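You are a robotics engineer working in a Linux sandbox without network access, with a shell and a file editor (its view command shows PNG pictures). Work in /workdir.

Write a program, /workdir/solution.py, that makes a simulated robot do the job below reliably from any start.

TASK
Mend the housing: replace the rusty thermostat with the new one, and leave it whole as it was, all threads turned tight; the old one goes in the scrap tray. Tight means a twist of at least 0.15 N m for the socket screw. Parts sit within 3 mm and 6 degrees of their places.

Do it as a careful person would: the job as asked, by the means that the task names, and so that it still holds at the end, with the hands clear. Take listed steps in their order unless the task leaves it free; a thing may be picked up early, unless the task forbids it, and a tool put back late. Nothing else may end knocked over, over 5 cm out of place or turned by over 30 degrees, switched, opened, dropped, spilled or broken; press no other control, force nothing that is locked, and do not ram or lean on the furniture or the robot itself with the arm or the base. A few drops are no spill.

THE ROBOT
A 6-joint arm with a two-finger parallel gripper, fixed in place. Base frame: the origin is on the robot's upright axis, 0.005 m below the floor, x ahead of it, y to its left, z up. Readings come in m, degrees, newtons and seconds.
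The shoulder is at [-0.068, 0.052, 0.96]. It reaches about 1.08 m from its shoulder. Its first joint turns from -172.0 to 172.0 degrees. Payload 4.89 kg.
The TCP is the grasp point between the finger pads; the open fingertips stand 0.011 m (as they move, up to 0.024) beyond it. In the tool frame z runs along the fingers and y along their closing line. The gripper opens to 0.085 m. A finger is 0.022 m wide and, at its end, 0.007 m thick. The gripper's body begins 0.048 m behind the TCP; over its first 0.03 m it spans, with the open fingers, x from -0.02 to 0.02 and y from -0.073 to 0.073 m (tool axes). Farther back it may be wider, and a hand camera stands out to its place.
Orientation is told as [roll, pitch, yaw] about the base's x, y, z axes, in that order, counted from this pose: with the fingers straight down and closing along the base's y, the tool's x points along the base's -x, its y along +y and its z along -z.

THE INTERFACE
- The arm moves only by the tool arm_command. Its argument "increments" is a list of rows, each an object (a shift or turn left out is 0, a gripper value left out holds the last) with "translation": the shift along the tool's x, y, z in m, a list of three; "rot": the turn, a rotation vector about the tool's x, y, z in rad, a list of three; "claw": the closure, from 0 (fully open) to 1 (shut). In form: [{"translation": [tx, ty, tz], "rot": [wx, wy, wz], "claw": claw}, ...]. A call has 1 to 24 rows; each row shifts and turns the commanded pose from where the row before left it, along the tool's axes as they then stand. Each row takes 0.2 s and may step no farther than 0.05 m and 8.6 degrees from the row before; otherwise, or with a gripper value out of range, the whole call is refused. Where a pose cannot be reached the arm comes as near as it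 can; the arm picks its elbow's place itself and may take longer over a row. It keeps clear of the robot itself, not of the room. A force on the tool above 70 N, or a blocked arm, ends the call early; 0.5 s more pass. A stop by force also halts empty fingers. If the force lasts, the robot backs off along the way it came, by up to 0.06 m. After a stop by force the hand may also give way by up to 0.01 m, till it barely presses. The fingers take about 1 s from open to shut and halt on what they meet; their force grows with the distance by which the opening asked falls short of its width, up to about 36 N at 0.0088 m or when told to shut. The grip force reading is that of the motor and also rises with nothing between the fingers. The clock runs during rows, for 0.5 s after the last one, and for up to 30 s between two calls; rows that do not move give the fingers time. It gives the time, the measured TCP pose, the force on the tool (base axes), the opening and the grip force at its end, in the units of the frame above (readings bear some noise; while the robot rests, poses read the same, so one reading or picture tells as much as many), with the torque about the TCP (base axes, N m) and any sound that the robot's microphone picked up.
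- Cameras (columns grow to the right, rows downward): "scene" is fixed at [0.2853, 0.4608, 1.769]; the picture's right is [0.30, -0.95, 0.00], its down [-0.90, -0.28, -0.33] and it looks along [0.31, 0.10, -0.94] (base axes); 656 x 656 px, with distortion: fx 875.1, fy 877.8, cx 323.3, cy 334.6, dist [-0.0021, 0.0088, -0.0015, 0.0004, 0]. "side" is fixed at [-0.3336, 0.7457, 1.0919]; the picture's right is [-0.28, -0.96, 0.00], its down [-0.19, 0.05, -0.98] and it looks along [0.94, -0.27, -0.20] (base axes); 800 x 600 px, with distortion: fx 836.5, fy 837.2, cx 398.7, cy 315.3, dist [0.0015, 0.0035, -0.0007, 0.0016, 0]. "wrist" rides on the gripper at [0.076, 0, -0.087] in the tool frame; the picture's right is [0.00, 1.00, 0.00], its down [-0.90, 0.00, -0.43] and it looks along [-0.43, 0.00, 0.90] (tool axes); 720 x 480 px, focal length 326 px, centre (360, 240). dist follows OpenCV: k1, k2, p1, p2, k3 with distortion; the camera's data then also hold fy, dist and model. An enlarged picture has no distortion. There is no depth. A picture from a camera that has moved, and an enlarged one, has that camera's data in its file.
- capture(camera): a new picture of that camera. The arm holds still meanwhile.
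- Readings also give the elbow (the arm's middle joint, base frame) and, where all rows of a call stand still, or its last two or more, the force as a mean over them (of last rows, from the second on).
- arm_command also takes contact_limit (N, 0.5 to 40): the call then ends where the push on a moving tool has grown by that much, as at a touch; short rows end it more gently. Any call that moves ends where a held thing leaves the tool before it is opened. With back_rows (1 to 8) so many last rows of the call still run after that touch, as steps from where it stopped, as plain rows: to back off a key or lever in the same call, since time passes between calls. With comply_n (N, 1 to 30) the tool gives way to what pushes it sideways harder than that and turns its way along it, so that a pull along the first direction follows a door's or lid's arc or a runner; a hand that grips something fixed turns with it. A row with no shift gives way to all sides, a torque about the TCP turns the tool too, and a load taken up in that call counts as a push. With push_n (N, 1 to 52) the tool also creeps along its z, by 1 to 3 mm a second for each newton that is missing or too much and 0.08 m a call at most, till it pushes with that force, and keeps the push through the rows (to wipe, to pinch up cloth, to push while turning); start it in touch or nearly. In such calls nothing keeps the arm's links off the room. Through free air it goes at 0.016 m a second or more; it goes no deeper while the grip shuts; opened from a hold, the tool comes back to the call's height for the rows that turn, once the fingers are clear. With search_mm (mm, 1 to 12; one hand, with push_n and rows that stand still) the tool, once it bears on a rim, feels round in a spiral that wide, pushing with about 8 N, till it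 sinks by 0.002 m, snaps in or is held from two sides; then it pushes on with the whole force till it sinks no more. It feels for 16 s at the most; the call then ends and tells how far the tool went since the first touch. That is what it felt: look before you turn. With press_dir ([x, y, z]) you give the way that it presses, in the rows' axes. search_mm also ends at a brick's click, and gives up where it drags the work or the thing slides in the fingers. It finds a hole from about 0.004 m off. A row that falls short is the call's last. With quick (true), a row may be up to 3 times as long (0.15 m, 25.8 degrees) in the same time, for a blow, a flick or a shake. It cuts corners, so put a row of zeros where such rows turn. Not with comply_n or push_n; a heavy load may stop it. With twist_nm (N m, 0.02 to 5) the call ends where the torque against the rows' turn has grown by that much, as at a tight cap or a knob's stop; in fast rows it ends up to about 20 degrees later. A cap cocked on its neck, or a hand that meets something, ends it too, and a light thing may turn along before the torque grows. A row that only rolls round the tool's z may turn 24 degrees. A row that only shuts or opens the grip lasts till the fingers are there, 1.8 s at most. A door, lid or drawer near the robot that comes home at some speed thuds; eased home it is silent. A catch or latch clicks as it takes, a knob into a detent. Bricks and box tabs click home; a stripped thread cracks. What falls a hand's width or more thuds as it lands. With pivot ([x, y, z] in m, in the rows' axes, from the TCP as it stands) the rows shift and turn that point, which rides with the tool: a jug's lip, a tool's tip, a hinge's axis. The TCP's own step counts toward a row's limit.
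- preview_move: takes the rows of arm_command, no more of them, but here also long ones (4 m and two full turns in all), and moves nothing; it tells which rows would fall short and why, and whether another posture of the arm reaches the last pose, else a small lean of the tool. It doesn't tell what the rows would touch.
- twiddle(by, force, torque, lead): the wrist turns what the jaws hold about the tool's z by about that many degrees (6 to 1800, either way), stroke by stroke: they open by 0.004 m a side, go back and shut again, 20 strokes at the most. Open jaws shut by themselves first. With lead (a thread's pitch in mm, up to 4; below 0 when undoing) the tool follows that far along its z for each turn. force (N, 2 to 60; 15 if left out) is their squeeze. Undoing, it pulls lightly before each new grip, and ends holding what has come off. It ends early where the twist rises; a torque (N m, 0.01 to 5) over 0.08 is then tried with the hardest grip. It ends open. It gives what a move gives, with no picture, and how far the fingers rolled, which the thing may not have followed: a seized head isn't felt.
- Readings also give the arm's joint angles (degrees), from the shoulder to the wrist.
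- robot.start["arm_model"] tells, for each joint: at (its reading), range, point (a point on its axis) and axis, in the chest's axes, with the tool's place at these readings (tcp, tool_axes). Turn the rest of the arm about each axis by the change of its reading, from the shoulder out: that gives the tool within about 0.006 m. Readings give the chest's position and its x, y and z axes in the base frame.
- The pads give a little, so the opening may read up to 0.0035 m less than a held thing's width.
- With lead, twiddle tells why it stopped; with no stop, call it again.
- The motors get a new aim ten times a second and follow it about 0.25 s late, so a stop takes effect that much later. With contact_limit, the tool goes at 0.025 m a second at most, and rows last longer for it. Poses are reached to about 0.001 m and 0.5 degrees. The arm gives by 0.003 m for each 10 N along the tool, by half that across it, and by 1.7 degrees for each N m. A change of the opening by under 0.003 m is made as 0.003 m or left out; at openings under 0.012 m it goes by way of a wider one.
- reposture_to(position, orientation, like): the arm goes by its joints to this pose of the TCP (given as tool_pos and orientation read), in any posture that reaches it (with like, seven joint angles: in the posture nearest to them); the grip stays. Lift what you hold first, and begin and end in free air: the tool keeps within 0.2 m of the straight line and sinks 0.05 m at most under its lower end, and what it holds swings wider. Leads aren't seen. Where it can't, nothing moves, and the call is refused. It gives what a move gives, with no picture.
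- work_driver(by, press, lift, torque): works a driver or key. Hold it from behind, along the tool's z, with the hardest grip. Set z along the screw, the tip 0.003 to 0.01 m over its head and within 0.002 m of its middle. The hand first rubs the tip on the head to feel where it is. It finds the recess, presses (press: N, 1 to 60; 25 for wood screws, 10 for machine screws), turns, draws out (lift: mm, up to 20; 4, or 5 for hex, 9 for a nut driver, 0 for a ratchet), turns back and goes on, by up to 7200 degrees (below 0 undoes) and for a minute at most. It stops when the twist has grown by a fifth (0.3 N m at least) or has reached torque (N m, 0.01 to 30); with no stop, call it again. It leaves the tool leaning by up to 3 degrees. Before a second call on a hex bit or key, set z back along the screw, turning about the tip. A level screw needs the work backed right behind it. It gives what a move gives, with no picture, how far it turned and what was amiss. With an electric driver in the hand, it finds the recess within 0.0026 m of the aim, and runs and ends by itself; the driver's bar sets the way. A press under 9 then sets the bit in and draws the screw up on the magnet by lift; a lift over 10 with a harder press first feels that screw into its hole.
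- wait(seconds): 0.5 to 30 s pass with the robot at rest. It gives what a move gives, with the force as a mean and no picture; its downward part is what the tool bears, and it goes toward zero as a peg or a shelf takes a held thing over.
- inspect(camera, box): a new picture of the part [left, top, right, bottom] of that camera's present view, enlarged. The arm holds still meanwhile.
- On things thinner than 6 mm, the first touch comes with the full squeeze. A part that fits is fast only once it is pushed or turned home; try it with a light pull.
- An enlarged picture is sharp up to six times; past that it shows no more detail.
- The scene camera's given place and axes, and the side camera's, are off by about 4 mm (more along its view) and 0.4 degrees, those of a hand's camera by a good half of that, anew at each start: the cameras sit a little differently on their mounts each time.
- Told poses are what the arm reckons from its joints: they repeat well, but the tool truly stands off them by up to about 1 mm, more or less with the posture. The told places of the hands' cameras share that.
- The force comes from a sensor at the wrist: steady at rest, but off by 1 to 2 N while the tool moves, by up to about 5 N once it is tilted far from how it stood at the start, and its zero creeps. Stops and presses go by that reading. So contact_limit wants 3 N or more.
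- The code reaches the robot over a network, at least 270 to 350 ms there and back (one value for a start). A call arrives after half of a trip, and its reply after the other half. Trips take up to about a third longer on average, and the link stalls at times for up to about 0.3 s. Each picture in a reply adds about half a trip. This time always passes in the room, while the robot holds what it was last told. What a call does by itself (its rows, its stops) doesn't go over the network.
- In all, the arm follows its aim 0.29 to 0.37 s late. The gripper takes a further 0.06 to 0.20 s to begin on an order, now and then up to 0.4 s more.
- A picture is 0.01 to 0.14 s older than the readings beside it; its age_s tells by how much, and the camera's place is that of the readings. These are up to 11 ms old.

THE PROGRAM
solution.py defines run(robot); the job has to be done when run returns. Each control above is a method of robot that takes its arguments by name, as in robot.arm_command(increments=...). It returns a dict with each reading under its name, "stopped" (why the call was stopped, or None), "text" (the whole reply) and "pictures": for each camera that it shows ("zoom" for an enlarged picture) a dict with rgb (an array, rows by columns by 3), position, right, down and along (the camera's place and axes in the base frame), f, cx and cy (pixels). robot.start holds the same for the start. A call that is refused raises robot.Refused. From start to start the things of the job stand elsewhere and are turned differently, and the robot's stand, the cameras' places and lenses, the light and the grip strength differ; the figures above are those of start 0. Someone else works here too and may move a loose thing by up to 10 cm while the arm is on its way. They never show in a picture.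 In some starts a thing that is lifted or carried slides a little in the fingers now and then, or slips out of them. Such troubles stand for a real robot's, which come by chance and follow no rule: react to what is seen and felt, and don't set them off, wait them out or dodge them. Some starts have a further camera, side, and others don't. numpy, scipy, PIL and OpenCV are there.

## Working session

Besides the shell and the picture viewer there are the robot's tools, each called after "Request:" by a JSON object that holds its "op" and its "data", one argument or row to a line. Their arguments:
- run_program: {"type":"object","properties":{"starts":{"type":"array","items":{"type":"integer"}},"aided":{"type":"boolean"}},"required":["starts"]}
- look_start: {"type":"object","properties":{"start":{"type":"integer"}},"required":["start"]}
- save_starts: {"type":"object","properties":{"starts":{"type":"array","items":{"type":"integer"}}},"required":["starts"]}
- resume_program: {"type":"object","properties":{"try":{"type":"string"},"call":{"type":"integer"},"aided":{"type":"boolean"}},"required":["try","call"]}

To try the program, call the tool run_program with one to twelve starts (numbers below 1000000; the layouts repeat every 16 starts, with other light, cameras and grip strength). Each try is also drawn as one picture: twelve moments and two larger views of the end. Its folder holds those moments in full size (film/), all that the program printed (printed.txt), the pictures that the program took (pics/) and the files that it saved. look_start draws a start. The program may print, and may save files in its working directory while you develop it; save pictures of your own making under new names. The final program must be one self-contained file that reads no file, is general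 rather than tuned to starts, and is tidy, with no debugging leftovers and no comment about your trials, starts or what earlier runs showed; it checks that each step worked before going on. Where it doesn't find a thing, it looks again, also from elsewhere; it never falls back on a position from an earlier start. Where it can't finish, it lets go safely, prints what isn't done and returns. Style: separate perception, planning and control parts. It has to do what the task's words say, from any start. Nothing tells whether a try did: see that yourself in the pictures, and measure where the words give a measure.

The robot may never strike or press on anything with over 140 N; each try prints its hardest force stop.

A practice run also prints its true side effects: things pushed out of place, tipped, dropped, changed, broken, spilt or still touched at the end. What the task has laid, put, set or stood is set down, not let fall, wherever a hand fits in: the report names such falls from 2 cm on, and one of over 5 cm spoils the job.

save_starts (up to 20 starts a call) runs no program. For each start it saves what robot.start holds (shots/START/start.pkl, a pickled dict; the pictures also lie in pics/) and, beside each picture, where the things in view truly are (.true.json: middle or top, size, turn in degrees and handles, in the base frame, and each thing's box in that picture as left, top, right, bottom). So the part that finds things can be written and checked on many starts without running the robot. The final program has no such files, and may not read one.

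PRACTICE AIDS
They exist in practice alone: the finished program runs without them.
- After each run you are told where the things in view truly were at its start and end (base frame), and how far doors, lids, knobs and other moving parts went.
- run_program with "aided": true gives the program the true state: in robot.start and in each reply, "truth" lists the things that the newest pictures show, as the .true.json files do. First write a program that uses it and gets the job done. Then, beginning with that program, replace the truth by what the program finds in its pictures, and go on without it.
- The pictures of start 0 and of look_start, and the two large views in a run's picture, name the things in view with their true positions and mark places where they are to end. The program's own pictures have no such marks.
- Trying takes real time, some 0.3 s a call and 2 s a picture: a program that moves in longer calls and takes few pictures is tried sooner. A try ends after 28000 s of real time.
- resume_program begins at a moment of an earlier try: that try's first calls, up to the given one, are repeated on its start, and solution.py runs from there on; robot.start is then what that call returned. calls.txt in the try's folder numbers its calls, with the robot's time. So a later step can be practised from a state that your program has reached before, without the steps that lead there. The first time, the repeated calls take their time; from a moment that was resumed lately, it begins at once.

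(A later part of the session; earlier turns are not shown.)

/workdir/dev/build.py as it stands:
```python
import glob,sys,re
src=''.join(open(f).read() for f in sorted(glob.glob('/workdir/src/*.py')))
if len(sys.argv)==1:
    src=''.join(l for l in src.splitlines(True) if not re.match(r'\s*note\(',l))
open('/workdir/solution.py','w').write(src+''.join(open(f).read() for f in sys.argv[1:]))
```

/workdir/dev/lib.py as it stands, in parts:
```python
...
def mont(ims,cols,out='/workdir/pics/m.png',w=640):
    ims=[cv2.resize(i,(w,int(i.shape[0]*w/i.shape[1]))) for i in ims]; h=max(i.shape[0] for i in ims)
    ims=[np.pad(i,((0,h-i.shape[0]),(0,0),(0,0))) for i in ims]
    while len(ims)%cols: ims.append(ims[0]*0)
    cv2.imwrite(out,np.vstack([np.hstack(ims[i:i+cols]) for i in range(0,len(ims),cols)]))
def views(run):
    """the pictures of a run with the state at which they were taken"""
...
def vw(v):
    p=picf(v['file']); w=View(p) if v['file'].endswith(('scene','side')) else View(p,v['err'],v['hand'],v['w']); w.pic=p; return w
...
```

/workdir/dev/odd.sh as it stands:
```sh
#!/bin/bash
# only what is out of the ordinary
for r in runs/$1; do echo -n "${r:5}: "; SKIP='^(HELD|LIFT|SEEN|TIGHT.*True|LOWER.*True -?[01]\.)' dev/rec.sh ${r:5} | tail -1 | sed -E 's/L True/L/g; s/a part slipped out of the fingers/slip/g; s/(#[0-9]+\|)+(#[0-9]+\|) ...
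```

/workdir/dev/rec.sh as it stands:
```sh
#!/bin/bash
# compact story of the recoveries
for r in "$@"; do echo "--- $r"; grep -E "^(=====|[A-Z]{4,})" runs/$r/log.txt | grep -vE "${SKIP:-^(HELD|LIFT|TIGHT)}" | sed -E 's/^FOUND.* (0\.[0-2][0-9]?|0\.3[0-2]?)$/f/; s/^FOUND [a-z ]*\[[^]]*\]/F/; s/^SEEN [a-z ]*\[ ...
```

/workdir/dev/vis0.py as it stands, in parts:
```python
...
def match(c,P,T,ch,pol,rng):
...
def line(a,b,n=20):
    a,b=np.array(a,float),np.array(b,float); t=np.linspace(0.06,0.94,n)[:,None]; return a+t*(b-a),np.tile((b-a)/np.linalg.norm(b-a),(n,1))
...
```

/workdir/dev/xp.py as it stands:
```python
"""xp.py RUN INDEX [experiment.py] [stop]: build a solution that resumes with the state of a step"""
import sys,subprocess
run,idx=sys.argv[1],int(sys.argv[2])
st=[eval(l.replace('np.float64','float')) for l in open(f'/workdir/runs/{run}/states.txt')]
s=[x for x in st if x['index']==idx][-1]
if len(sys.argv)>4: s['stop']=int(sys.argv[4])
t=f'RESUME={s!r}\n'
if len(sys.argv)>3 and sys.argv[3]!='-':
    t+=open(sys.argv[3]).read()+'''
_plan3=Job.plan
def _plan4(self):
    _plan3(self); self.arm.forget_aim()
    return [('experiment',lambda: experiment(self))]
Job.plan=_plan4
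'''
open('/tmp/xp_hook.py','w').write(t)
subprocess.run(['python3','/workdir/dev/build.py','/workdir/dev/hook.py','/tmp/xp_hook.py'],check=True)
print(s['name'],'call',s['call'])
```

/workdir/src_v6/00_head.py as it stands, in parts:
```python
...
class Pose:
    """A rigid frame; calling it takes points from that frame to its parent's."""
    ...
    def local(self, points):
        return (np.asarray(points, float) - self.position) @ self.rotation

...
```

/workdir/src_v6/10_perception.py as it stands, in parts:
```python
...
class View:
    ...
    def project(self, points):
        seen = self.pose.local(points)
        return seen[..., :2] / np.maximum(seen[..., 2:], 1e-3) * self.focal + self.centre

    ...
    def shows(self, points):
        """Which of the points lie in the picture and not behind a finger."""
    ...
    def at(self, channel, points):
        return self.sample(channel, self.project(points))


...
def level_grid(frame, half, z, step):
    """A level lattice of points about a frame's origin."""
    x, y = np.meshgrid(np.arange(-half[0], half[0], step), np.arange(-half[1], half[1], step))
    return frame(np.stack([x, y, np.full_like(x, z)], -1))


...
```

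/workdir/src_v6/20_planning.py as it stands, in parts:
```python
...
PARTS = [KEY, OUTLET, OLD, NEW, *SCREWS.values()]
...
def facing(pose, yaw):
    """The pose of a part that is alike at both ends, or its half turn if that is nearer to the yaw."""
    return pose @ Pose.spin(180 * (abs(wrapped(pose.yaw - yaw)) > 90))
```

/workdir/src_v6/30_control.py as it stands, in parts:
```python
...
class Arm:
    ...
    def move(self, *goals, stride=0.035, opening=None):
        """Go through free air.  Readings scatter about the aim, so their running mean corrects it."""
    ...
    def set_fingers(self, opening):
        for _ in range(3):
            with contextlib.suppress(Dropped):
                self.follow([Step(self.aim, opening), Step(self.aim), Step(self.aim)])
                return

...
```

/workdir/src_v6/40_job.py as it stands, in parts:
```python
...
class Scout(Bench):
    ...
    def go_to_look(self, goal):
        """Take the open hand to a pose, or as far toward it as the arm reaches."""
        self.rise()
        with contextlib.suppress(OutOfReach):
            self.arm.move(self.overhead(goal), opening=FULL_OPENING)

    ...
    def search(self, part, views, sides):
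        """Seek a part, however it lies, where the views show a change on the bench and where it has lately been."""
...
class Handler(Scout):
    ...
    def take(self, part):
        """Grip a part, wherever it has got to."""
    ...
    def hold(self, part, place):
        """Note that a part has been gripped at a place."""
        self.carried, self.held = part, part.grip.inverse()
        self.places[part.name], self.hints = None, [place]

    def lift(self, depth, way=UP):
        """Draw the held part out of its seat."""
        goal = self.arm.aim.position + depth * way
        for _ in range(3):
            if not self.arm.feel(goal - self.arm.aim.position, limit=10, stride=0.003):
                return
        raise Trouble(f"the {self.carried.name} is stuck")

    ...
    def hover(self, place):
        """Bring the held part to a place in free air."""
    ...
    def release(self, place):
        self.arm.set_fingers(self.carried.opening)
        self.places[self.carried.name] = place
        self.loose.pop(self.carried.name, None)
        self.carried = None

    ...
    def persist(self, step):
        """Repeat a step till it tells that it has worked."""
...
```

Request:
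{"op": "run_program", "data": {
  "starts": [122,123,124,125,126,127,128,129],
  "aided": true
}}

```text
start 122: the program ran to its end; ended at 2108 s after 705 calls; force stops 0; side effects: th outlet on the floor; picture: runs/037_start122/film.png
truly, at the start (base frame, m): new thermostat middle [0.521, 0.447, 0.772], turned 52.0 degrees; water outlet middle [0.474, 0.634, 0.838], turned -41.0 degrees; socket screw middle [0.438, 0.665, 0.809], turned -41.0 degrees; socket screw middle [0.51, 0.602, 0.809], turned -41.0 degrees; rusty thermostat middle [0.474, 0.634, 0.796], turned -41.0 degrees; scrap top [0.293, 0.691, 0.748], turned -12.0 degrees; scrap tray middle [0.293, 0.691, 0.761], turned -12.0 degrees
truly, at the end (base frame, m): new thermostat middle [0.521, 0.447, 0.772], turned 52.0 degrees; water outlet middle [0.207, 0.475, 0.031], turned -119.0 degrees; socket screw middle [0.595, 0.549, 0.762], turned -54.0 degrees; socket screw middle [0.618, 0.529, 0.762], turned 178.0 degrees; rusty thermostat middle [0.474, 0.634, 0.796], turned -41.0 degrees; scrap top [0.293, 0.691, 0.748], turned -12.0 degrees; hex key middle [0.651, 0.502, 0.817], turned 49.0 degrees; scrap tray middle [0.293, 0.691, 0.761], turned -12.0 degrees; leaflet middle [0.655, 0.786, 0.876], turned -32.0 degrees
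Stopped: the outlet could not be found and stood up.  Not done: lift the outlet off; scrap the rusty thermostat; seat the new thermostat; put the outlet back; take the hand away.

start 123: the program ran to its end; ended at 782 s after 381 calls; force stops 0; side effects: none; picture: runs/037_start123/film.png
truly, at the start (base frame, m): new thermostat middle [0.345, 0.57, 0.775], turned 178.0 degrees; water outlet middle [0.398, 0.708, 0.841], turned -44.0 degrees; socket screw middle [0.363, 0.741, 0.812], turned -44.0 degrees; socket screw middle [0.432, 0.674, 0.812], turned -44.0 degrees; rusty thermostat middle [0.398, 0.708, 0.799], turned -44.0 degrees; scrap top [0.182, 0.866, 0.751], turned -43.0 degrees; hex key middle [0.565, 0.566, 0.82], turned -44.0 degrees
truly, at the end (base frame, m): new thermostat middle [0.397, 0.709, 0.799], turned 136.0 degrees; water outlet middle [0.398, 0.708, 0.841], turned 136.0 degrees; socket screw middle [0.513, 0.617, 0.765], turned -31.0 degrees; socket screw middle [0.535, 0.595, 0.765], turned 133.0 degrees; rusty thermostat middle [0.159, 0.881, 0.776], turned -167.0 degrees; scrap top [0.182, 0.867, 0.751], turned -43.0 degrees; hex key middle [0.565, 0.566, 0.82], turned 46.0 degrees; scrap tray middle [0.182, 0.867, 0.764], turned -43.0 degrees; leaflet middle [0.531, 0.981, 0.879], turned -46.0 degrees
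Done.

start 124: the program ran to its end; ended at 701 s after 346 calls; force stops 0; side effects: none; picture: runs/037_start124/film.png
truly, at the start (base frame, m): new thermostat middle [0.665, 0.355, 0.771], turned -18.0 degrees; water outlet middle [0.643, 0.588, 0.836], turned -52.0 degrees; socket screw middle [0.614, 0.626, 0.807], turned -52.0 degrees; socket screw middle [0.673, 0.551, 0.807], turned -52.0 degrees; rusty thermostat middle [0.643, 0.588, 0.795], turned -52.0 degrees; scrap top [0.457, 0.656, 0.746], turned -71.0 degrees; hex key middle [0.79, 0.425, 0.815], turned -52.0 degrees
truly, at the end (base frame, m): new thermostat middle [0.643, 0.588, 0.795], turned -52.0 degrees; water outlet middle [0.643, 0.588, 0.837], turned -52.0 degrees; socket screw middle [0.746, 0.481, 0.761], turned -53.0 degrees; socket screw middle [0.765, 0.458, 0.761], turned 130.0 degrees; rusty thermostat middle [0.451, 0.652, 0.775], turned -35.0 degrees; scrap top [0.457, 0.657, 0.746], turned -71.0 degrees; hex key middle [0.792, 0.424, 0.816], turned 38.0 degrees; scrap tray middle [0.457, 0.657, 0.76], turned -71.0 degrees; leaflet middle [0.768, 0.841, 0.875], turned -69.0 degrees
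Done.

start 125: the program ran to its end; ended at 1067 s after 520 calls; force stops 0; side effects: none; picture: runs/037_start125/film.png
truly, at the start (base frame, m): new thermostat middle [0.4, 0.702, 0.775], turned 145.0 degrees; water outlet middle [0.443, 0.791, 0.841], turned -43.0 degrees; socket screw middle [0.408, 0.824, 0.812], turned -43.0 degrees; socket screw middle [0.478, 0.758, 0.812], turned -43.0 degrees; rusty thermostat middle [0.443, 0.791, 0.8], turned -43.0 degrees; scrap top [0.234, 0.889, 0.751], turned -73.0 degrees
truly, at the end (base frame, m): new thermostat middle [0.442, 0.791, 0.8], turned 136.0 degrees; water outlet middle [0.443, 0.791, 0.841], turned -43.0 degrees; socket screw middle [0.56, 0.702, 0.765], turned -57.0 degrees; socket screw middle [0.582, 0.681, 0.765], turned 123.0 degrees; rusty thermostat middle [0.231, 0.881, 0.779], turned -14.0 degrees; scrap top [0.234, 0.889, 0.751], turned -73.0 degrees; hex key middle [0.613, 0.652, 0.82], turned 47.0 degrees; scrap tray middle [0.234, 0.889, 0.764], turned -73.0 degrees; leaflet middle [0.56, 1.077, 0.88], turned -27.0 degrees
Done.

start 126: the program ran to its end; ended at 2867 s after 1025 calls; force stops 0; side effects: th outlet on the floor; picture: runs/037_start126/film.png
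truly, at the start (base frame, m): new thermostat middle [0.347, 0.695, 0.776], turned -16.0 degrees; water outlet middle [0.435, 0.749, 0.841], turned -42.0 degrees; socket screw middle [0.399, 0.781, 0.812], turned -42.0 degrees; socket screw middle [0.47, 0.717, 0.812], turned -42.0 degrees; rusty thermostat middle [0.435, 0.749, 0.8], turned -42.0 degrees; scrap top [0.205, 0.824, 0.751], turned -45.0 degrees; hex key middle [0.608, 0.614, 0.82], turned -42.0 degrees
truly, at the end (base frame, m): new thermostat middle [0.435, 0.749, 0.8], turned -41.0 degrees; water outlet middle [0.651, 0.358, 0.034], turned 83.0 degrees; socket screw middle [0.554, 0.663, 0.765], turned -47.0 degrees; socket screw middle [0.577, 0.642, 0.765], turned 132.0 degrees; rusty thermostat middle [0.206, 0.817, 0.78], turned -12.0 degrees; scrap top [0.205, 0.824, 0.751], turned -45.0 degrees; hex key middle [0.609, 0.615, 0.82], turned 48.0 degrees; scrap tray middle [0.205, 0.824, 0.765], turned -45.0 degrees; leaflet middle [0.654, 0.91, 0.88], turned -45.0 degrees
Stopped: the outlet could not be found and stood up.  Not done: put the outlet back; take the hand away.

start 127: the program crashed; ended at 2887 s after 1101 calls; force stops 0; side effects: th old on the floor; picture: runs/037_start127/film.png
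truly, at the start (base frame, m): new thermostat middle [0.506, 0.451, 0.777], turned -140.0 degrees; water outlet middle [0.478, 0.663, 0.843], turned -47.0 degrees; socket screw middle [0.445, 0.698, 0.814], turned -47.0 degrees; socket screw middle [0.511, 0.629, 0.814], turned -47.0 degrees; rusty thermostat middle [0.478, 0.663, 0.801], turned -47.0 degrees; scrap top [0.267, 0.753, 0.753], turned -77.0 degrees
truly, at the end (base frame, m): new thermostat middle [0.506, 0.451, 0.777], turned -140.0 degrees; water outlet middle [0.346, 0.593, 0.785], turned -50.0 degrees; socket screw middle [0.59, 0.567, 0.767], turned -51.0 degrees; socket screw middle [0.61, 0.546, 0.767], turned 119.0 degrees; rusty thermostat middle [-0.068, 0.32, 0.032], turned -10.0 degrees; scrap top [0.267, 0.753, 0.753], turned -77.0 degrees; scrap tray middle [0.267, 0.753, 0.766], turned -77.0 degrees; hex key middle [0.639, 0.515, 0.822], turned 44.0 degrees
Traceback (most recent call last):
  File "solution.py", line 1945, in run
    _run(_Proxy(robot))
    ~~~~^^^^^^^^^^^^^^^
  File "solution.py", line 1861, in run
    step()
    ~~~~^^
  File "solution.py", line 1938, in g
    f()
    ~^^
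  File "solution.py", line 1836, in <lambda>
    return lambda: self.persist(lambda: step(*details))
                   ~~~~~~~~~~~~^^^^^^^^^^^^^^^^^^^^^^^^
  File "solution.py", line 1671, in persist
    if step():
       ~~~~^^
  File "solution.py", line 1836, in <lambda>
    return lambda: self.persist(lambda: step(*details))
                                        ~~~~^^^^^^^^^^
  File "solution.py", line 1812, in scrap_old
    if not self.is_scrapped(self.place_of(OLD)):
                            ~~~~~~~~~~~~~^^^^^
  File "solution.py", line 1641, in place_of
    self.places[part.name] = self.places[part.name] or self.locate(part)
                                                       ~~~~~~~~~~~^^^^^^
  File "solution.py", line 1626, in locate
    pose = self.raised(pose, 0) if pose else self.search(part, views, VIEW_SIDES[setbacks % 2])
                                             ~~~~~~~~~~~^^^^^^^^^^^^^^^^^^^^^^^^^^^^^^^^^^^^^^^
  File "solution.py", line 1384, in search
    fit = find_body(self.close_views(part, point, sides), part.body, point, levels)
                    ~~~~~~~~~~~~~~~~^^^^^^^^^^^^^^^^^^^^
  File "solution.py", line 1363, in close_views
    self.go_to_look(goal.shifted(max(TRAVEL_HEIGHT, self.housing.local(goal.position)[1] + 0.04) * UP))
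    ~~~~~~~~~~~~~~~^^^^^^^^^^^^^^^^^^^^^^^^^^^^^^^^^^^^^^^^^^^^^^^^^^^^^^^^^^^^^^^^^^^^^^^^^^^^^^^^^^^^
  File "solution.py", line 1254, in go_to_look
    self.arm.move(self.overhead(goal), opening=FULL_OPENING)
    ~~~~~~~~~~~~~^^^^^^^^^^^^^^^^^^^^^^^^^^^^^^^^^^^^^^^^^^^
  File "solution.py", line 1095, in move
    stopped = self.follow(self.steps_through(route, stride, opening))
  File "solution.py", line 1980, in _follow0
    if self.robot.n > globals().get('MAXCALLS', 1300): raise RuntimeError('too many calls')
                                                       ^^^^^^^^^^^^^^^^^^^^^^^^^^^^^^^^^^^^
RuntimeError: too many calls

start 128: the program ran to its end; ended at 2026 s after 749 calls; force stops 0; side effects: th outlet on the floor; picture: runs/037_start128/film.png
truly, at the start (base frame, m): new thermostat middle [0.675, 0.446, 0.767], turned -41.0 degrees; water outlet middle [0.66, 0.583, 0.832], turned -52.0 degrees; socket screw middle [0.631, 0.62, 0.803], turned -52.0 degrees; socket screw middle [0.69, 0.545, 0.803], turned -52.0 degrees; rusty thermostat middle [0.66, 0.583, 0.791], turned -52.0 degrees; scrap top [0.498, 0.706, 0.742], turned -34.0 degrees
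truly, at the end (base frame, m): new thermostat middle [0.675, 0.446, 0.767], turned -41.0 degrees; water outlet middle [0.366, 0.4, 0.026], turned 76.0 degrees; socket screw middle [0.763, 0.476, 0.756], turned -55.0 degrees; socket screw middle [0.781, 0.452, 0.756], turned 106.0 degrees; rusty thermostat middle [0.66, 0.583, 0.791], turned -52.0 degrees; scrap top [0.498, 0.706, 0.742], turned -34.0 degrees; hex key middle [0.806, 0.417, 0.811], turned 38.0 degrees; scrap tray middle [0.498, 0.706, 0.756], turned -34.0 degrees; leaflet middle [0.86, 0.737, 0.871], turned -58.0 degrees
Stopped: the outlet could not be found and stood up.  Not done: lift the outlet off; scrap the rusty thermostat; seat the new thermostat; put the outlet back; take the hand away.

start 129: the program ran to its end; ended at 1019 s after 477 calls; force stops 0; side effects: none; picture: runs/037_start129/film.png
truly, at the start (base frame, m): new thermostat middle [0.528, 0.585, 0.769], turned 42.0 degrees; water outlet middle [0.669, 0.618, 0.834], turned -52.0 degrees; socket screw middle [0.639, 0.656, 0.805], turned -52.0 degrees; socket screw middle [0.698, 0.58, 0.805], turned -52.0 degrees; scrap top [0.479, 0.72, 0.744], turned -69.0 degrees
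truly, at the end (base frame, m): new thermostat middle [0.668, 0.618, 0.793], turned -50.0 degrees; water outlet middle [0.669, 0.618, 0.834], turned 128.0 degrees; socket screw middle [0.771, 0.512, 0.758], turned -69.0 degrees; socket screw middle [0.79, 0.487, 0.758], turned 109.0 degrees; rusty thermostat middle [0.473, 0.715, 0.773], turned -33.0 degrees; scrap top [0.479, 0.72, 0.744], turned -69.0 degrees; hex key middle [0.815, 0.455, 0.813], turned 38.0 degrees; scrap tray middle [0.479, 0.72, 0.758], turned -69.0 degrees; leaflet middle [0.813, 0.837, 0.873], turned -65.0 degrees
Done.
```

```bash
cd /workdir && W=1200 dev/odd.sh '037_*'
```

```text
037_start122: #3|TROUBLE slip|F [-47 0 70] 1 0.56|#4|FUMBLE route outlet [-40 -149 22]|TROUBLE fumbled|F [-0 1 28] 177 0.45|F [-0 2 27] 176 0.45|F [-0 0 84] 1 0.44|f|F [-0 3 26] 174 0.45|f|F [0 0 29] 178 0.52|f|f|F [-3 2 24 ] 173 0.46|F [0 1 29] 177 0.41|F [0 -0 84] 0 0.41|f|f|f|F [-0 0 29] 178 0.51|f|f|F [-0 1 28] 178 0.45|F [-2 3 25] 173 0.42|F [0 0 84 ] 1 0.43|f|F [0 4 25] 172 0.44|f|F [0 0 29] 178 0.51|f|f|
037_start123: #4|FUMBLE route outlet [-145 -97 54]|TROUBLE fumbled|#5|FUMBLE route rusty [-260 -41 44]|TROUBLE fumbled|F [1 2 53] 13 0.34|F [-291 -40 25] 71 0.67|#6|FUMBLE route new [3 -109 17]|TROUBLE fumbled|L 6.5|EASED -0.1|#13|
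037_start124: #4|FUMBLE route outlet [-40 -100 57]|TROUBLE fumbled|#6|FUMBLE route new [133 -128 17]|TROUBLE fumbled|#13|
037_start125: #4|FUMBLE route outlet [-85 -110 78]|TROUBLE fumbled|F [-100 -97 36 ] 0 0.7|#5|FUMBLE route rusty [-40 -14 76]|TROUBLE fumbled|F [5 -2 73] 50 0.65|PINCH 0.012 18 hand 33 144 104 0|F [-1 2 53] 12 0.34|F [220 -139 28 ] 0 0.91|F [141 -93 28 ] 0 0.9|#13|
037_start126: #4|FUMBLE route outlet [93 -29 79 ]|TROUBLE fumbled|F [41 -117 27 ] 108 0.74|PINCH 0.034 63 hand 45 63 50 0|#5|L -2.5|#6|FUMBLE route new [-0 -0 75 ]|TROUBLE fumbled|f|F [0 -0 51] 0 0.52|#7|FUMBLE route outlet [18 -52 102 ]|TROUBLE fumbled|f|f|f|f|f|f|f|f|F [-215 -101 2 ] 180 0.41|F [0 0 84] 0 0.35|F [-0 3 27] 173 0.48|f|f|f|f|f|f|f|f|f|F [-215 -101 1] 179 0.46|F [-0 -0 84] 1 0.46|F [0 1 29] 177 0.42|f|f|f|f|F [0 -4 83 ] 10 0.36|f|f|f|f|F [-215 -101 1] 179 0.41|F [0 0 84] 0 0.36|F [-0 0 29] 179 0.47|f|
037_start127: #5|FUMBLE route rusty [-119 -89 52]|TROUBLE fumbled|F [-49 -67 28] 56 0.7|PINCH 0.055 27 hand 29 71 70 0|TROUBLE the rusty is stuck|F [41 -89 24] 127 0.75|PINCH 0.012 90 hand 37 -18 52 0|TROUBLE slip|F [-1 2 53] 13 0.35|f|f|f|f|f|f|f|f|f|F [0 -1 58 ] 1 0.34|f|PINCH 0.012 0 hand 13 65 20 0|F [2 2 52] 16 0.39|F [-39 -144 35] 178 0.35|f|f|f|f|f|f|F [1 3 52] 19 0.41|f|PINCH 0.012 0 hand 19 148 20 0|F [-1 2 53] 13 0.35|f|f|f|f|f|f|f|F [0 -1 58] 1 0.33|f|PINCH 0.012 18 hand 17 70 20 4|F [2 1 52] 16 0.39|f|f|f|f|f|f|f|F [0 3 53] 16 0.39|f|PINCH 0.012 0 hand 16 68 20 0|F [-1 2 53 ] 13 0.34|
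037_start128: #4|FUMBLE route outlet [-35 -40 103]|TROUBLE fumbled|F [0 1 28] 177 0.46|F [0 2 27] 175 0.46|F [0 -0 84] 0 0.41|f|F [0 4 25 ] 171 0.45|f|F [0 5 25] 171 0.44|F [-0 5 25] 171 0.46|f|f|F [-3 2 24] 173 0.46|f|F [0 0 84] 0 0.42|f|F [-3 2 24] 172 0.38|F [1 0 26] 179 0.36|f|f|f|F [0 1 28] 178 0.44|F [0 2 27] 175 0.45|F [0 0 84] 0 0.42|f|F [0 5 25] 172 0.44|f|f|F [-0 5 25 ] 171 0.45|f|f|
037_start129: #4|FUMBLE route outlet [135 -59 35]|TROUBLE fumbled|F [140 -151 27] 108 0.71|PINCH 0.034 63 hand 45 86 86 0|#6|FUMBLE route new [-2 -53 75]|TROUBLE fumbled|f|F [-1 -131 25] 71 0.64|PINCH 0.055 45 hand 26 97 102 0|L 5.4|EASED 0.2|#7|TROUBLE slip|#13|
```

```bash
cd /workdir && for s in 122 128 126; do grep -B4 -A6 "FUMBLE route outlet" runs/037_start$s/log.txt | grep -E "arm|water|FUMB" | cut -c1-170 | tail -7; echo; done; grep -A16 "PINCH 0.012" runs/037_start127/log.txt | head -20 | cut -c1-200; python3 - <<'E'
exec(open('/workdir/dev/lib.py').read())
ims=[]
for r in ('037_start122','037_start128','037_start126','037_start125','035_start115','035_start120'):
    V=[v for v in views(r) if 'look_round' in v['stack']][:3]
    acc=0;n=0
    for v in V:
        w=vw(v); g=level_grid(v['H'],(0.6,0.4),0,0.002)[::-1]
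        px=w.project(g).astype(np.float32); s=w.shows(g)[...,None]
        acc=acc+s*cv2.remap(w.pic['rgb'],px,None,1).astype(float); n=n+s
    im=(acc/np.maximum(n,1)).astype(np.uint8)[...,::-1].copy()
    for y in (-200,-100,0,100,200): cv2.line(im,(0,200-y//2),(600,200-y//2),(255,0,0),1)
    ims.append(im)
mont(ims,3,w=600)
E
```

```text
229 t=636.5 arm [14] p=[ -40.66 -150.08   97.68] y=89.9 tl=0.2 F=[-0.02 -0.28 -0.8 ] T=[0.06 0.01 0.02] w=45.6 g=0.0  heard=thud
      * water outlet [ -94.43 -390.29 -660.22] yaw -71 tilt 95 [-726.22 -594.22]
FUMBLE route outlet [ -40.66 -149.82   22.68]
230 t=638.1 arm [3] p=[ -40.74 -150.29  136.68] y=89.9 tl=0.1 F=[ 0.03 -0.64 -0.9 ] T=[ 0.09 -0.01 -0.01] w=45.6 g=0.1  heard=thud
      * water outlet [ -97.18 -295.84 -713.22] yaw -78 tilt 108 [-771.22 -655.22]
231 t=640.4 arm [3] p=[ -40.67 -150.23  136.78] y=89.9 tl=0.1 F=[ 0.22 -0.34 -0.97] T=[ 0.07  0.01 -0.01] w=0.0 g=15.8 
232 t=642.8 arm [3] p=[ -40.67 -150.23  136.78] y=89.9 tl=0.1 F=[ 0.2  -0.33 -0.95] T=[ 0.04  0.01 -0.01] w=55.2 g=0.0 

      * water outlet [ -61.39 -323.15 -114.31] yaw -20 tilt 103 [-180.31  -49.31]
FUMBLE route outlet [-35.75 -40.3  103.19]
172 t=439.1 arm [3] p=[-35.85 -40.36 217.69] y=89.9 tl=0.1 F=[-0.54 -0.21 -0.6 ] T=[ 0.02 -0.05  0.01] w=46.4 g=0.0  heard=thud, thud
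      * water outlet [ -49.48 -327.41 -712.31] yaw 127 tilt 108 [-771.31 -654.31]
173 t=441.2 arm [3] p=[-35.79 -40.28 217.79] y=89.9 tl=0.1 F=[ 0.1  -0.21 -0.48] T=[ 0.04 -0.    0.02] w=0.0 g=28.0 
      * water outlet [ -37.44 -344.47 -712.31] yaw 128 tilt 108 [-782.31 -643.31]
174 t=443.6 arm [3] p=[-35.79 -40.28 217.89] y=89.9 tl=0.1 F=[ 0.08 -0.22 -0.45] T=[0.02 0.05 0.02] w=55.7 g=0.1 

404 t=901.4 arm [16] p=[ 18.76 -52.43 177.4 ] y=89.9 tl=0.0 F=[-0.19  0.37 -0.6 ] T=[-0.04 -0.04 -0.02] w=46.5 g=0.1 
      * water outlet [  43.14 -351.92 -600.8 ] yaw 40 tilt 42 [-673.8 -526.8]
FUMBLE route outlet [ 18.76 -52.43 102.4 ]
405 t=903.1 arm [3] p=[ 18.45 -52.84 217.5 ] y=89.9 tl=0.0 F=[-0.28  0.02 -0.4 ] T=[ 0.01 -0.04 -0.01] w=46.5 g=0.0  heard=thud
      * water outlet [ 422.36 -147.58 -712.8 ] yaw 125 tilt 108 [-781.8 -642.8]
406 t=905.4 arm [3] p=[ 18.52 -52.91 217.6 ] y=89.9 tl=0.0 F=[-0.2  -0.05 -0.78] T=[-0.   -0.03 -0.01] w=0.0 g=33.2 
407 t=907.8 arm [3] p=[ 18.52 -52.91 217.6 ] y=89.9 tl=0.0 F=[-0.23 -0.03 -0.79] T=[ 0.04 -0.04  0.  ] w=55.5 g=0.1 

PINCH 0.012 [17. -0. 47.] 90 hand 37 -18 52 0
275 preview_move {'increments': 14} 
276 t=622.6 arm [24] p=[  96.05 -101.41  175.01] y=4.9 tl=0.1 F=[-0.53  1.19 -0.5 ] T=[-0.16 -0.08 -0.01] w=21.1 g=0.1 
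277 t=624.2 arm [3] p=[  91.46 -104.51  175.01] y=-18.3 tl=0.1 F=[-0.24  1.05  0.  ] T=[-0.15 -0.03  0.  ] w=21.1 g=0.0 
278 t=626.3 arm [6] p=[  91.55 -105.14   61.91] y=-18.2 tl=37.1 F=[ 0.58 -0.69  1.4 ] T=[ 0.05 -0.03 -0.01] w=20.8 g=0.1 
279 t=629.8 arm [13, 4.0] p=[ 70.58 -98.78  33.11] y=-18.3 tl=37.1 F=[ 0.57 -0.27  1.4 ] T=[ 0.02 -0.04  0.01] w=21.1 g=0.1 
      * rusty thermostat [ 40.74 -88.56  24.51] yaw -18 tilt 127 [-14.49  63.51]
280 t=632.5 arm [9, 4.0] p=[ 65.22 -96.59  26.41] y=-18.3 tl=37.1 F=[ 0.81 -1.04  1.8 ] T=[ 0.11 -0.03 -0.03] w=21.1 g=0.1 
      * rusty thermostat [ 40.01 -87.87  24.51] yaw -18 tilt 127 [-14.49  63.51]
281 t=633.7 arm [1] p=[ 66.64 -96.84  26.41] y=-18.3 tl=37.1 F=[ 0.23 -0.63  1.4 ] T=[ 0.06 -0.07 -0.03] w=21.1 g=0.1 
282 t=635.8 arm [3] p=[ 66.78 -96.69  26.51] y=-18.3 tl=37.1 F=[ 0.29 -0.37  1.54] T=[ 0.04 -0.07 -0.02] w=12.0 g=39.1 
283 t=639.7 arm [15, 10] p=[  91.63 -105.49   63.01] y=-18.3 tl=37.1 F=[ 0.23 -0.49  0.5 ] T=[ 0.04 -0.06 -0.04] w=12.0 g=38.1 
      * rusty thermostat [ 64.27 -95.7   61.51] yaw -17 tilt 127 [ 22.51 100.51]
284 preview_move {'increments': 12} 
285 preview_move {'increments': 13} 
286 t=644.0 arm [14] p=[  92.19 -128.61  122.51] y=6.1 tl=18.7 F=[-1.6   1.65 -0.6 ] T=[-0.27 -0.28 -0.1 ] w=0.0 g=31.1 stopped in row 14: the held thing left the tool; the commanded pose is now the m
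      * rusty thermostat [ 98.32 -99.02  30.51] yaw 42 tilt 105 [-4.49 65.51]
--
PINCH 0.012 [ 0.  0. 65.] 0 hand 13 65 20 0
494 preview_move {'increments': 16} 
```

View /workdir/pics/m.png

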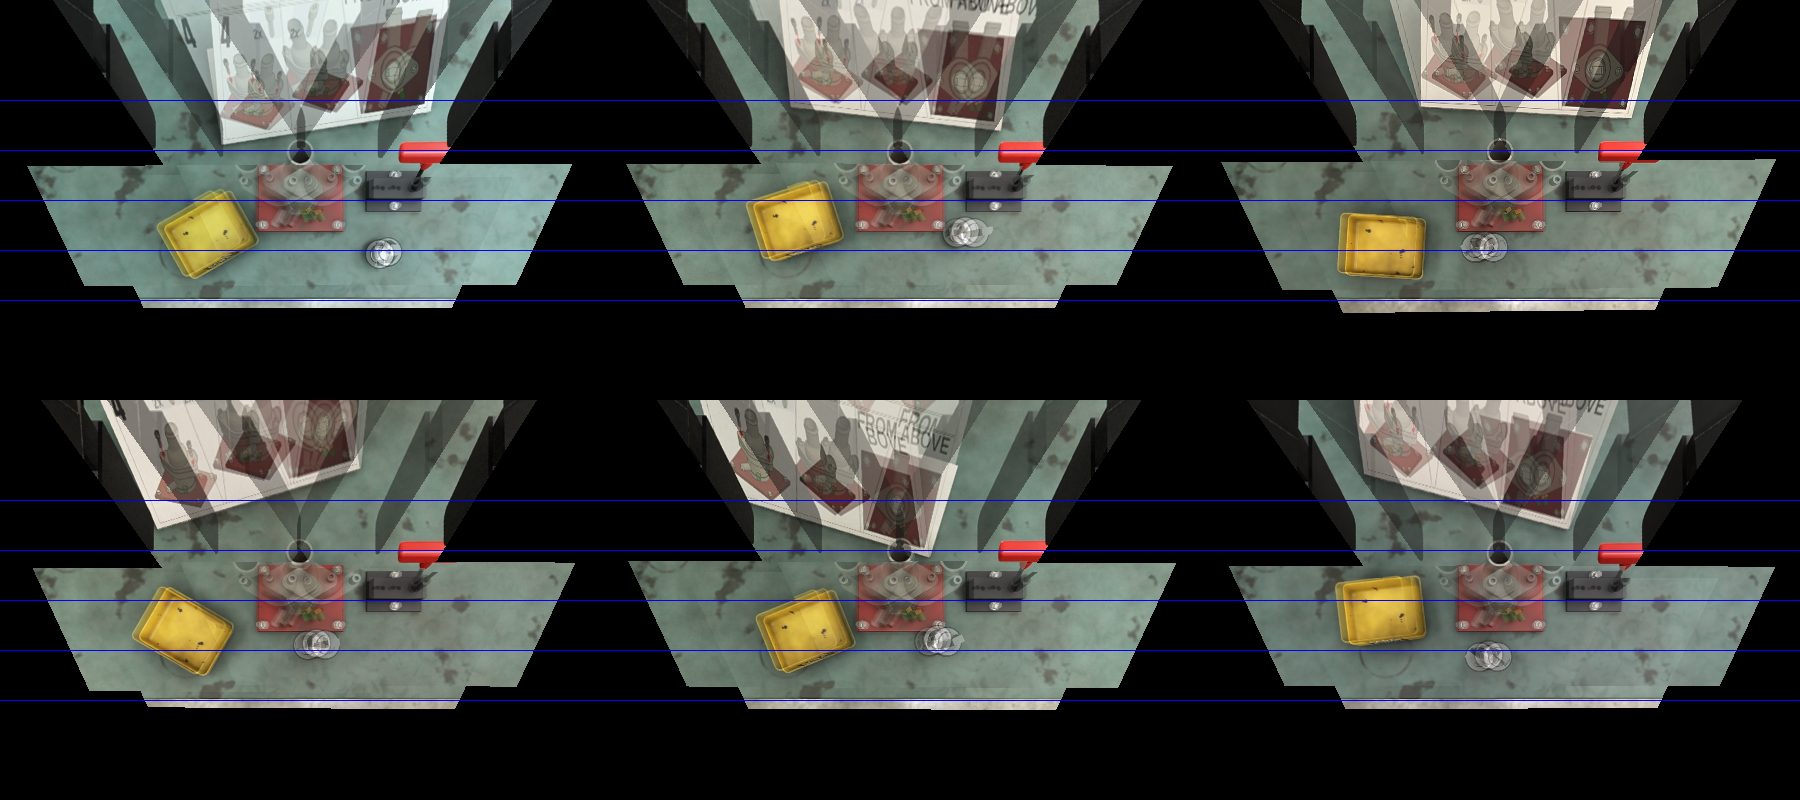

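```bash
cd /workdir && python3 - <<'E'
import glob,re,numpy as np
n=0
for f in sorted(glob.glob('/workdir/runs/0*/log.txt')):
    t=open(f).read()
    if not re.search('===== 0 ',t): continue
    n+=1
    last={};sec=0;call='';out=[]
    for l in t.split('\n'):
        if l.startswith('====='): sec=l[6:30]
        if re.match(r'\d+ t=',l): call=l
        m=re.match(r'\s+\* (new thermostat|water outlet|scrap tray) \[(.*?)\] yaw \S+ tilt (\S+)',l)
        if m:
            p=np.array(m[2].split(),float)
            if abs(p[2])>400: continue
            q=last.get(m[1])
            if q is not None and np.linalg.norm(p-q)>12 and abs(p[2]-q[2])<4 and p[2]<40 and m[3]=='0' and 'p=' in call: out.append(f"#{sec} {m[1][:5]} {q[:2].round()}->{p[:2].round()} hand {re.search(r'p=(.*?]) ',call)[1]} w={re.search(r'w=(\S+)',call)[1]}")
            last[m[1]]=p
    if out: print(f[14:27],*out)
print(n)
E
grep "new thermostat \[" runs/026_start59/log.txt | head -5 | cut -c1-100
grep -n -A40 "===== 4" runs/035_start110/log.txt | grep -E "arm" | tail -9 | cut -c1-120
```

```text
013_start0/lo #9 outlet on water [  -0. -141.]->[  80. -134.] hand [  -0.25 -141.04  100.01] w=55.2
017_start47/l #7 put the outlet back water [  -2. -141.]->[ -50. -110.] hand [  -0.08 -139.21  102.89] w=55.2
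022_start53/l #6 seat the new thermosta new t [  51. -124.]->[  75. -138.] hand [  1.37 -92.21  87.9 ] w=29.9
022_start55/l #6 seat the new thermosta new t [-209.  -59.]->[-237.  -56.] hand [-147.91  -67.08   86.92] w=29.9
023_start22/l #7 put the outlet back water [  -1. -139.]->[ -79. -123.] hand [   0.85 -140.17  102.9 ] w=55.1
026_start60/l #7 put the outlet back water [   0. -140.]->[  87. -112.] hand [  -0.34 -140.35  102.79] w=55.3
030_start69/l #7 put the outlet back water [-201. -100.]->[-267. -118.] hand [-199.97  -99.73  103.7 ] w=55.2
113
      * new thermostat [345. 570. 768.] yaw 178 tilt 0 [739. 796.]
      * new thermostat [ 123.92 -172.07   29.11] yaw -142 tilt 0 [ 0.11 57.11]
      * new thermostat [ 131.61 -178.55   29.11] yaw -151 tilt 0 [ 0.11 57.11]
SEEN new thermostat [-0.13 -0.13 -0.12] -0.1 0.77
      * new thermostat [ 131.61 -178.55   38.11] yaw -151 tilt 0 [10.11 67.11]
237-161 t=422.8 arm [1] p=[ -0.     0.36 161.09] y=90.0 tl=0.0 F=[-0.2   0.22  0.3 ] T=[-0.04 -0.04 -0.02] w=55.1 g=0.1 
240-163 t=427.2 arm [14, 4.0] p=[ -0.36   0.31 133.19] y=90.0 tl=0.0 F=[-0.32  0.65  0.6 ] T=[-0.1  -0.06 -0.02] w=55.1 
241-164 t=429.4 arm [3] p=[ -0.28   0.38 133.39] y=90.0 tl=0.0 F=[0.17 0.56 0.88] T=[-0.13 -0.11  0.  ] w=33.8 g=37.2 
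243-165 t=432.0 arm [8, 10] p=[ -0.58   0.11 156.89] y=90.0 tl=0.0 F=[ 0.   0.  -2.1] T=[-0.01 -0.01 -0.03] w=33.8 g=37.
247-167 t=436.9 arm [17] p=[ 169.4  -100.1    96.99] y=90.0 tl=0.0 F=[-0.11  0.57 -1.4 ] T=[-0.11 -0.02 -0.01] w=33.8 g=
251-169 t=439.6 arm [1] p=[169.42 -99.67  90.69] y=90.0 tl=0.0 F=[-0.26  0.44 -1.7 ] T=[-0.08 -0.03 -0.02] w=33.8 g=36.5
255-171 t=443.2 arm [5, 4.0] p=[169.41 -99.81  83.89] y=90.0 tl=0.0 F=[-0.31  0.8  -1.4 ] T=[-0.12 -0.05 -0.02] w=33.8 g
257-172 t=446.6 arm [16, 4.0] p=[169.37 -99.31  75.39] y=90.0 tl=0.0 F=[-0.35  0.09 -1.3 ] T=[-0.03 -0.05 -0.02] w=33.8 
260-173 t=448.6 arm [3] p=[169.3  -99.24  75.39] y=90.0 tl=0.0 F=[-0.08  0.2   0.31] T=[-0.05 -0.02 -0.01] w=55.1 g=0.0 
```

```bash
cd /workdir && grep -A60 "===== 4" runs/037_start122/log.txt | grep -E "arm \[8, 10" | cut -c1-100; cat > /tmp/e.py <<'E'
def experiment(job):
    arm = job.arm
    x, y, z, yaw = TRIAL
    arm.move(job.at(0, 0, 0.103 + 0.075, 90), job.at(0, 0, 0.103 + 0.075, 90 + yaw), job.at(x / 1000, y / 1000, z / 1000 + 0.075, 90 + yaw))
    arm.set_fingers(0.085)
    arm.robot.wait(seconds=1)
    t = [t for t in arm.robot.capture(camera='scene')['truth'] if t['name'] == 'water outlet']
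    print('TRIAL', TRIAL, [(job.housing.local(k['centre']) * 1000, k['tilt']) for k in t])
E
cat > dev/trial.sh <<'E'
#!/bin/bash
(echo "TRIAL=($1)"; cat /tmp/e.py) > /tmp/e2.py; python3 /workdir/dev/xp.py ${2:-037_start122} ${3:-4} /tmp/e2.py > /dev/null
E
chmod +x dev/trial.sh; dev/trial.sh "-10,-42,103,90"
```

```text
227 t=632.2 arm [8, 10] p=[ -0.48   0.12 156.88] y=89.9 tl=0.1 F=[ 0.5   0.04 -2.7 ] T=[-0.    0.06 
```

Request:
{"op": "resume_program", "data": {
  "try": "runs/037_start122",
  "call": 227,
  "aided": true
}}

```text
start 122: the program ran to its end; ended at 642 s after 5 calls; force stops 0; side effects: th outlet on the floor; picture: runs/038_start122/film.png
truly, at the start (base frame, m): new thermostat middle [0.521, 0.447, 0.772], turned 52.0 degrees; water outlet middle [0.474, 0.634, 0.838], turned -41.0 degrees; socket screw middle [0.438, 0.665, 0.809], turned -41.0 degrees; socket screw middle [0.51, 0.602, 0.809], turned -41.0 degrees; rusty thermostat middle [0.474, 0.634, 0.796], turned -41.0 degrees; scrap top [0.293, 0.691, 0.748], turned -12.0 degrees; scrap tray middle [0.293, 0.691, 0.761], turned -12.0 degrees
truly, at the end (base frame, m): new thermostat middle [0.521, 0.447, 0.772], turned 52.0 degrees; water outlet middle [0.125, 0.304, 0.031], turned 47.0 degrees; socket screw middle [0.595, 0.549, 0.762], turned -54.0 degrees; socket screw middle [0.618, 0.529, 0.762], turned 178.0 degrees; rusty thermostat middle [0.474, 0.634, 0.796], turned -41.0 degrees; scrap top [0.293, 0.691, 0.748], turned -12.0 degrees; scrap tray middle [0.293, 0.691, 0.761], turned -12.0 degrees; hex key middle [0.651, 0.502, 0.817], turned 49.0 degrees; leaflet middle [0.655, 0.786, 0.876], turned -32.0 degrees
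TRIAL (-10, -42, 103, 90) [(array([ -46.6 , -478.61, -713.22]), 108)]
Done.
```

```bash
cd /workdir && dev/trial.sh "-10,-42,103,0"
```

```text
(no output)
```

Request:
{"op": "resume_program", "data": {
  "try": "runs/037_start122",
  "call": 227,
  "aided": true
}}

```text
start 122: the program ran to its end; ended at 639 s after 5 calls; force stops 0; side effects: th outlet on the floor; picture: runs/039_start122/film.png
truly, at the start (base frame, m): new thermostat middle [0.521, 0.447, 0.772], turned 52.0 degrees; water outlet middle [0.474, 0.634, 0.838], turned -41.0 degrees; socket screw middle [0.438, 0.665, 0.809], turned -41.0 degrees; socket screw middle [0.51, 0.602, 0.809], turned -41.0 degrees; rusty thermostat middle [0.474, 0.634, 0.796], turned -41.0 degrees; scrap top [0.293, 0.691, 0.748], turned -12.0 degrees; scrap tray middle [0.293, 0.691, 0.761], turned -12.0 degrees
truly, at the end (base frame, m): new thermostat middle [0.521, 0.447, 0.772], turned 52.0 degrees; water outlet middle [0.425, 0.022, 0.031], turned -96.0 degrees; socket screw middle [0.595, 0.549, 0.762], turned -54.0 degrees; socket screw middle [0.618, 0.529, 0.762], turned 178.0 degrees; rusty thermostat middle [0.474, 0.634, 0.796], turned -41.0 degrees; scrap top [0.293, 0.691, 0.748], turned -12.0 degrees; scrap tray middle [0.293, 0.691, 0.761], turned -12.0 degrees; hex key middle [0.651, 0.502, 0.817], turned 49.0 degrees; leaflet middle [0.655, 0.786, 0.876], turned -32.0 degrees
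TRIAL (-10, -42, 103, 0) [(array([ 364.85, -493.97, -713.22]), 108)]
Done.
```

```bash
cd /workdir && dev/trial.sh "-15,-65,95,90"
```

```text
(no output)
```

Request:
{"op": "resume_program", "data": {
  "try": "runs/037_start122",
  "call": 227,
  "aided": true
}}

```text
start 122: the program ran to its end; ended at 642 s after 5 calls; force stops 0; side effects: th outlet on the floor; picture: runs/040_start122/film.png
truly, at the start (base frame, m): new thermostat middle [0.521, 0.447, 0.772], turned 52.0 degrees; water outlet middle [0.474, 0.634, 0.838], turned -41.0 degrees; socket screw middle [0.438, 0.665, 0.809], turned -41.0 degrees; socket screw middle [0.51, 0.602, 0.809], turned -41.0 degrees; rusty thermostat middle [0.474, 0.634, 0.796], turned -41.0 degrees; scrap top [0.293, 0.691, 0.748], turned -12.0 degrees; scrap tray middle [0.293, 0.691, 0.761], turned -12.0 degrees
truly, at the end (base frame, m): new thermostat middle [0.521, 0.447, 0.772], turned 52.0 degrees; water outlet middle [0.628, 0.062, 0.04], turned -23.0 degrees; socket screw middle [0.595, 0.549, 0.762], turned -54.0 degrees; socket screw middle [0.618, 0.529, 0.762], turned 178.0 degrees; rusty thermostat middle [0.475, 0.634, 0.796], turned -43.0 degrees; scrap top [0.293, 0.691, 0.748], turned -12.0 degrees; scrap tray middle [0.293, 0.691, 0.761], turned -12.0 degrees; hex key middle [0.651, 0.502, 0.817], turned 49.0 degrees; leaflet middle [0.655, 0.786, 0.876], turned -32.0 degrees
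TRIAL (-15, -65, 95, 90) [(array([ 491.56, -330.4 , -704.22]), 0)]
Done.
```

```bash
cd /workdir && dev/trial.sh "-5,-22,103,90"
```

```text
(no output)
```

Request:
{"op": "resume_program", "data": {
  "try": "runs/037_start122",
  "call": 227,
  "aided": true
}}

```text
start 122: the program ran to its end; ended at 641 s after 5 calls; force stops 0; side effects: th outlet on the floor; picture: runs/041_start122/film.png
truly, at the start (base frame, m): new thermostat middle [0.521, 0.447, 0.772], turned 52.0 degrees; water outlet middle [0.474, 0.634, 0.838], turned -41.0 degrees; socket screw middle [0.438, 0.665, 0.809], turned -41.0 degrees; socket screw middle [0.51, 0.602, 0.809], turned -41.0 degrees; rusty thermostat middle [0.474, 0.634, 0.796], turned -41.0 degrees; scrap top [0.293, 0.691, 0.748], turned -12.0 degrees; scrap tray middle [0.293, 0.691, 0.761], turned -12.0 degrees
truly, at the end (base frame, m): new thermostat middle [0.521, 0.447, 0.772], turned 52.0 degrees; water outlet middle [0.295, 0.863, 0.04], turned 145.0 degrees; socket screw middle [0.595, 0.549, 0.762], turned -54.0 degrees; socket screw middle [0.618, 0.529, 0.762], turned 178.0 degrees; rusty thermostat middle [0.474, 0.634, 0.796], turned -41.0 degrees; scrap top [0.293, 0.691, 0.748], turned -12.0 degrees; hex key middle [0.651, 0.502, 0.817], turned 49.0 degrees; scrap tray middle [0.293, 0.691, 0.761], turned -12.0 degrees; leaflet middle [0.655, 0.786, 0.876], turned -32.0 degrees
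TRIAL (-5, -22, 103, 90) [(array([-285.87,   54.42, -704.22]), 0)]
Done.
```

```bash
cd /workdir && cat > /tmp/e.py <<'E'
def experiment(job):
    arm = job.arm
    part = [p for p in PARTS if p.name == TRIAL[0]][0]
    job.hold(part, job.places[part.name])
    job.loose.pop(part.name, None)
    for x, y, z in TRIAL[1:]:
        if not job.carried:
            job.persist(lambda: (job.take(part), job.lift(0.03)))
        try:
            job.hover(facing(job.at(x / 1000, y / 1000, z / 1000), (arm.pose @ job.held).yaw))
        except Dropped: print('real slip')
        arm.set_fingers(0.085); job.release(None)
        job.go_to_look(job.at(0, -0.08, 0.3, 90))
        t = [t for t in arm.robot.capture(camera='wrist')['truth'] if t['name'].endswith(part.name)]
        print('TRIAL', x, y, z, [((job.housing.local(k['centre']) * 1000).round().tolist(), k['tilt']) for k in t])
        if not t or t[0]['centre'][2] < 0.5: return
        job.hints = [Pose(t[0]['centre']) @ Pose(-part.body.middle)]
E
dev/trial.sh "'outlet',(-30,8,103),(-55,8,103),(-80,8,95),(-105,5,82),(35,8,103),(65,8,103),(95,8,85),(135,0,56),(135,-35,56)"
```

```text
(no output)
```

Request:
{"op": "resume_program", "data": {
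  "try": "runs/037_start122",
  "call": 227,
  "aided": true
}}

```text
start 122: the program ran to its end; ended at 3060 s after 1654 calls; force stops 0; side effects: none; picture: runs/042_start122/film.png
truly, at the start (base frame, m): new thermostat middle [0.521, 0.447, 0.772], turned 52.0 degrees; water outlet middle [0.474, 0.634, 0.838], turned -41.0 degrees; socket screw middle [0.438, 0.665, 0.809], turned -41.0 degrees; socket screw middle [0.51, 0.602, 0.809], turned -41.0 degrees; rusty thermostat middle [0.474, 0.634, 0.796], turned -41.0 degrees; scrap top [0.293, 0.691, 0.748], turned -12.0 degrees; scrap tray middle [0.293, 0.691, 0.761], turned -12.0 degrees
truly, at the end (base frame, m): new thermostat middle [0.482, 0.402, 0.772], turned 51.0 degrees; water outlet middle [0.533, 0.421, 0.771], turned -168.0 degrees; socket screw middle [0.594, 0.549, 0.762], turned -51.0 degrees; socket screw middle [0.618, 0.529, 0.762], turned 178.0 degrees; rusty thermostat middle [0.475, 0.633, 0.796], turned -41.0 degrees; scrap top [0.292, 0.692, 0.748], turned -11.0 degrees; hex key middle [0.651, 0.502, 0.817], turned 49.0 degrees; scrap tray middle [0.292, 0.692, 0.761], turned -11.0 degrees; leaflet middle [0.67, 0.812, 0.876], turned -35.0 degrees
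TRIAL -30 8 103 [([-9.0, 111.0, 48.0], 51)]
TRIAL -55 8 103 [([-196.0, 110.0, 27.0], 108)]
TRIAL -80 8 95 [([-202.0, 83.0, 27.0], 108)]
TRIAL -105 5 82 [([-111.0, 109.0, 27.0], 108)]
TRIAL 35 8 103 [([141.0, 87.0, 27.0], 108)]
TRIAL 65 8 103 [([138.0, 134.0, 27.0], 108)]
TRIAL 95 8 85 [([108.0, -16.0, 45.0], 28)]
TRIAL 135 0 56 [([128.0, -34.0, 43.0], 22)]
TRIAL 135 -35 56 [([184.0, -122.0, 27.0], 108)]
Done.
```

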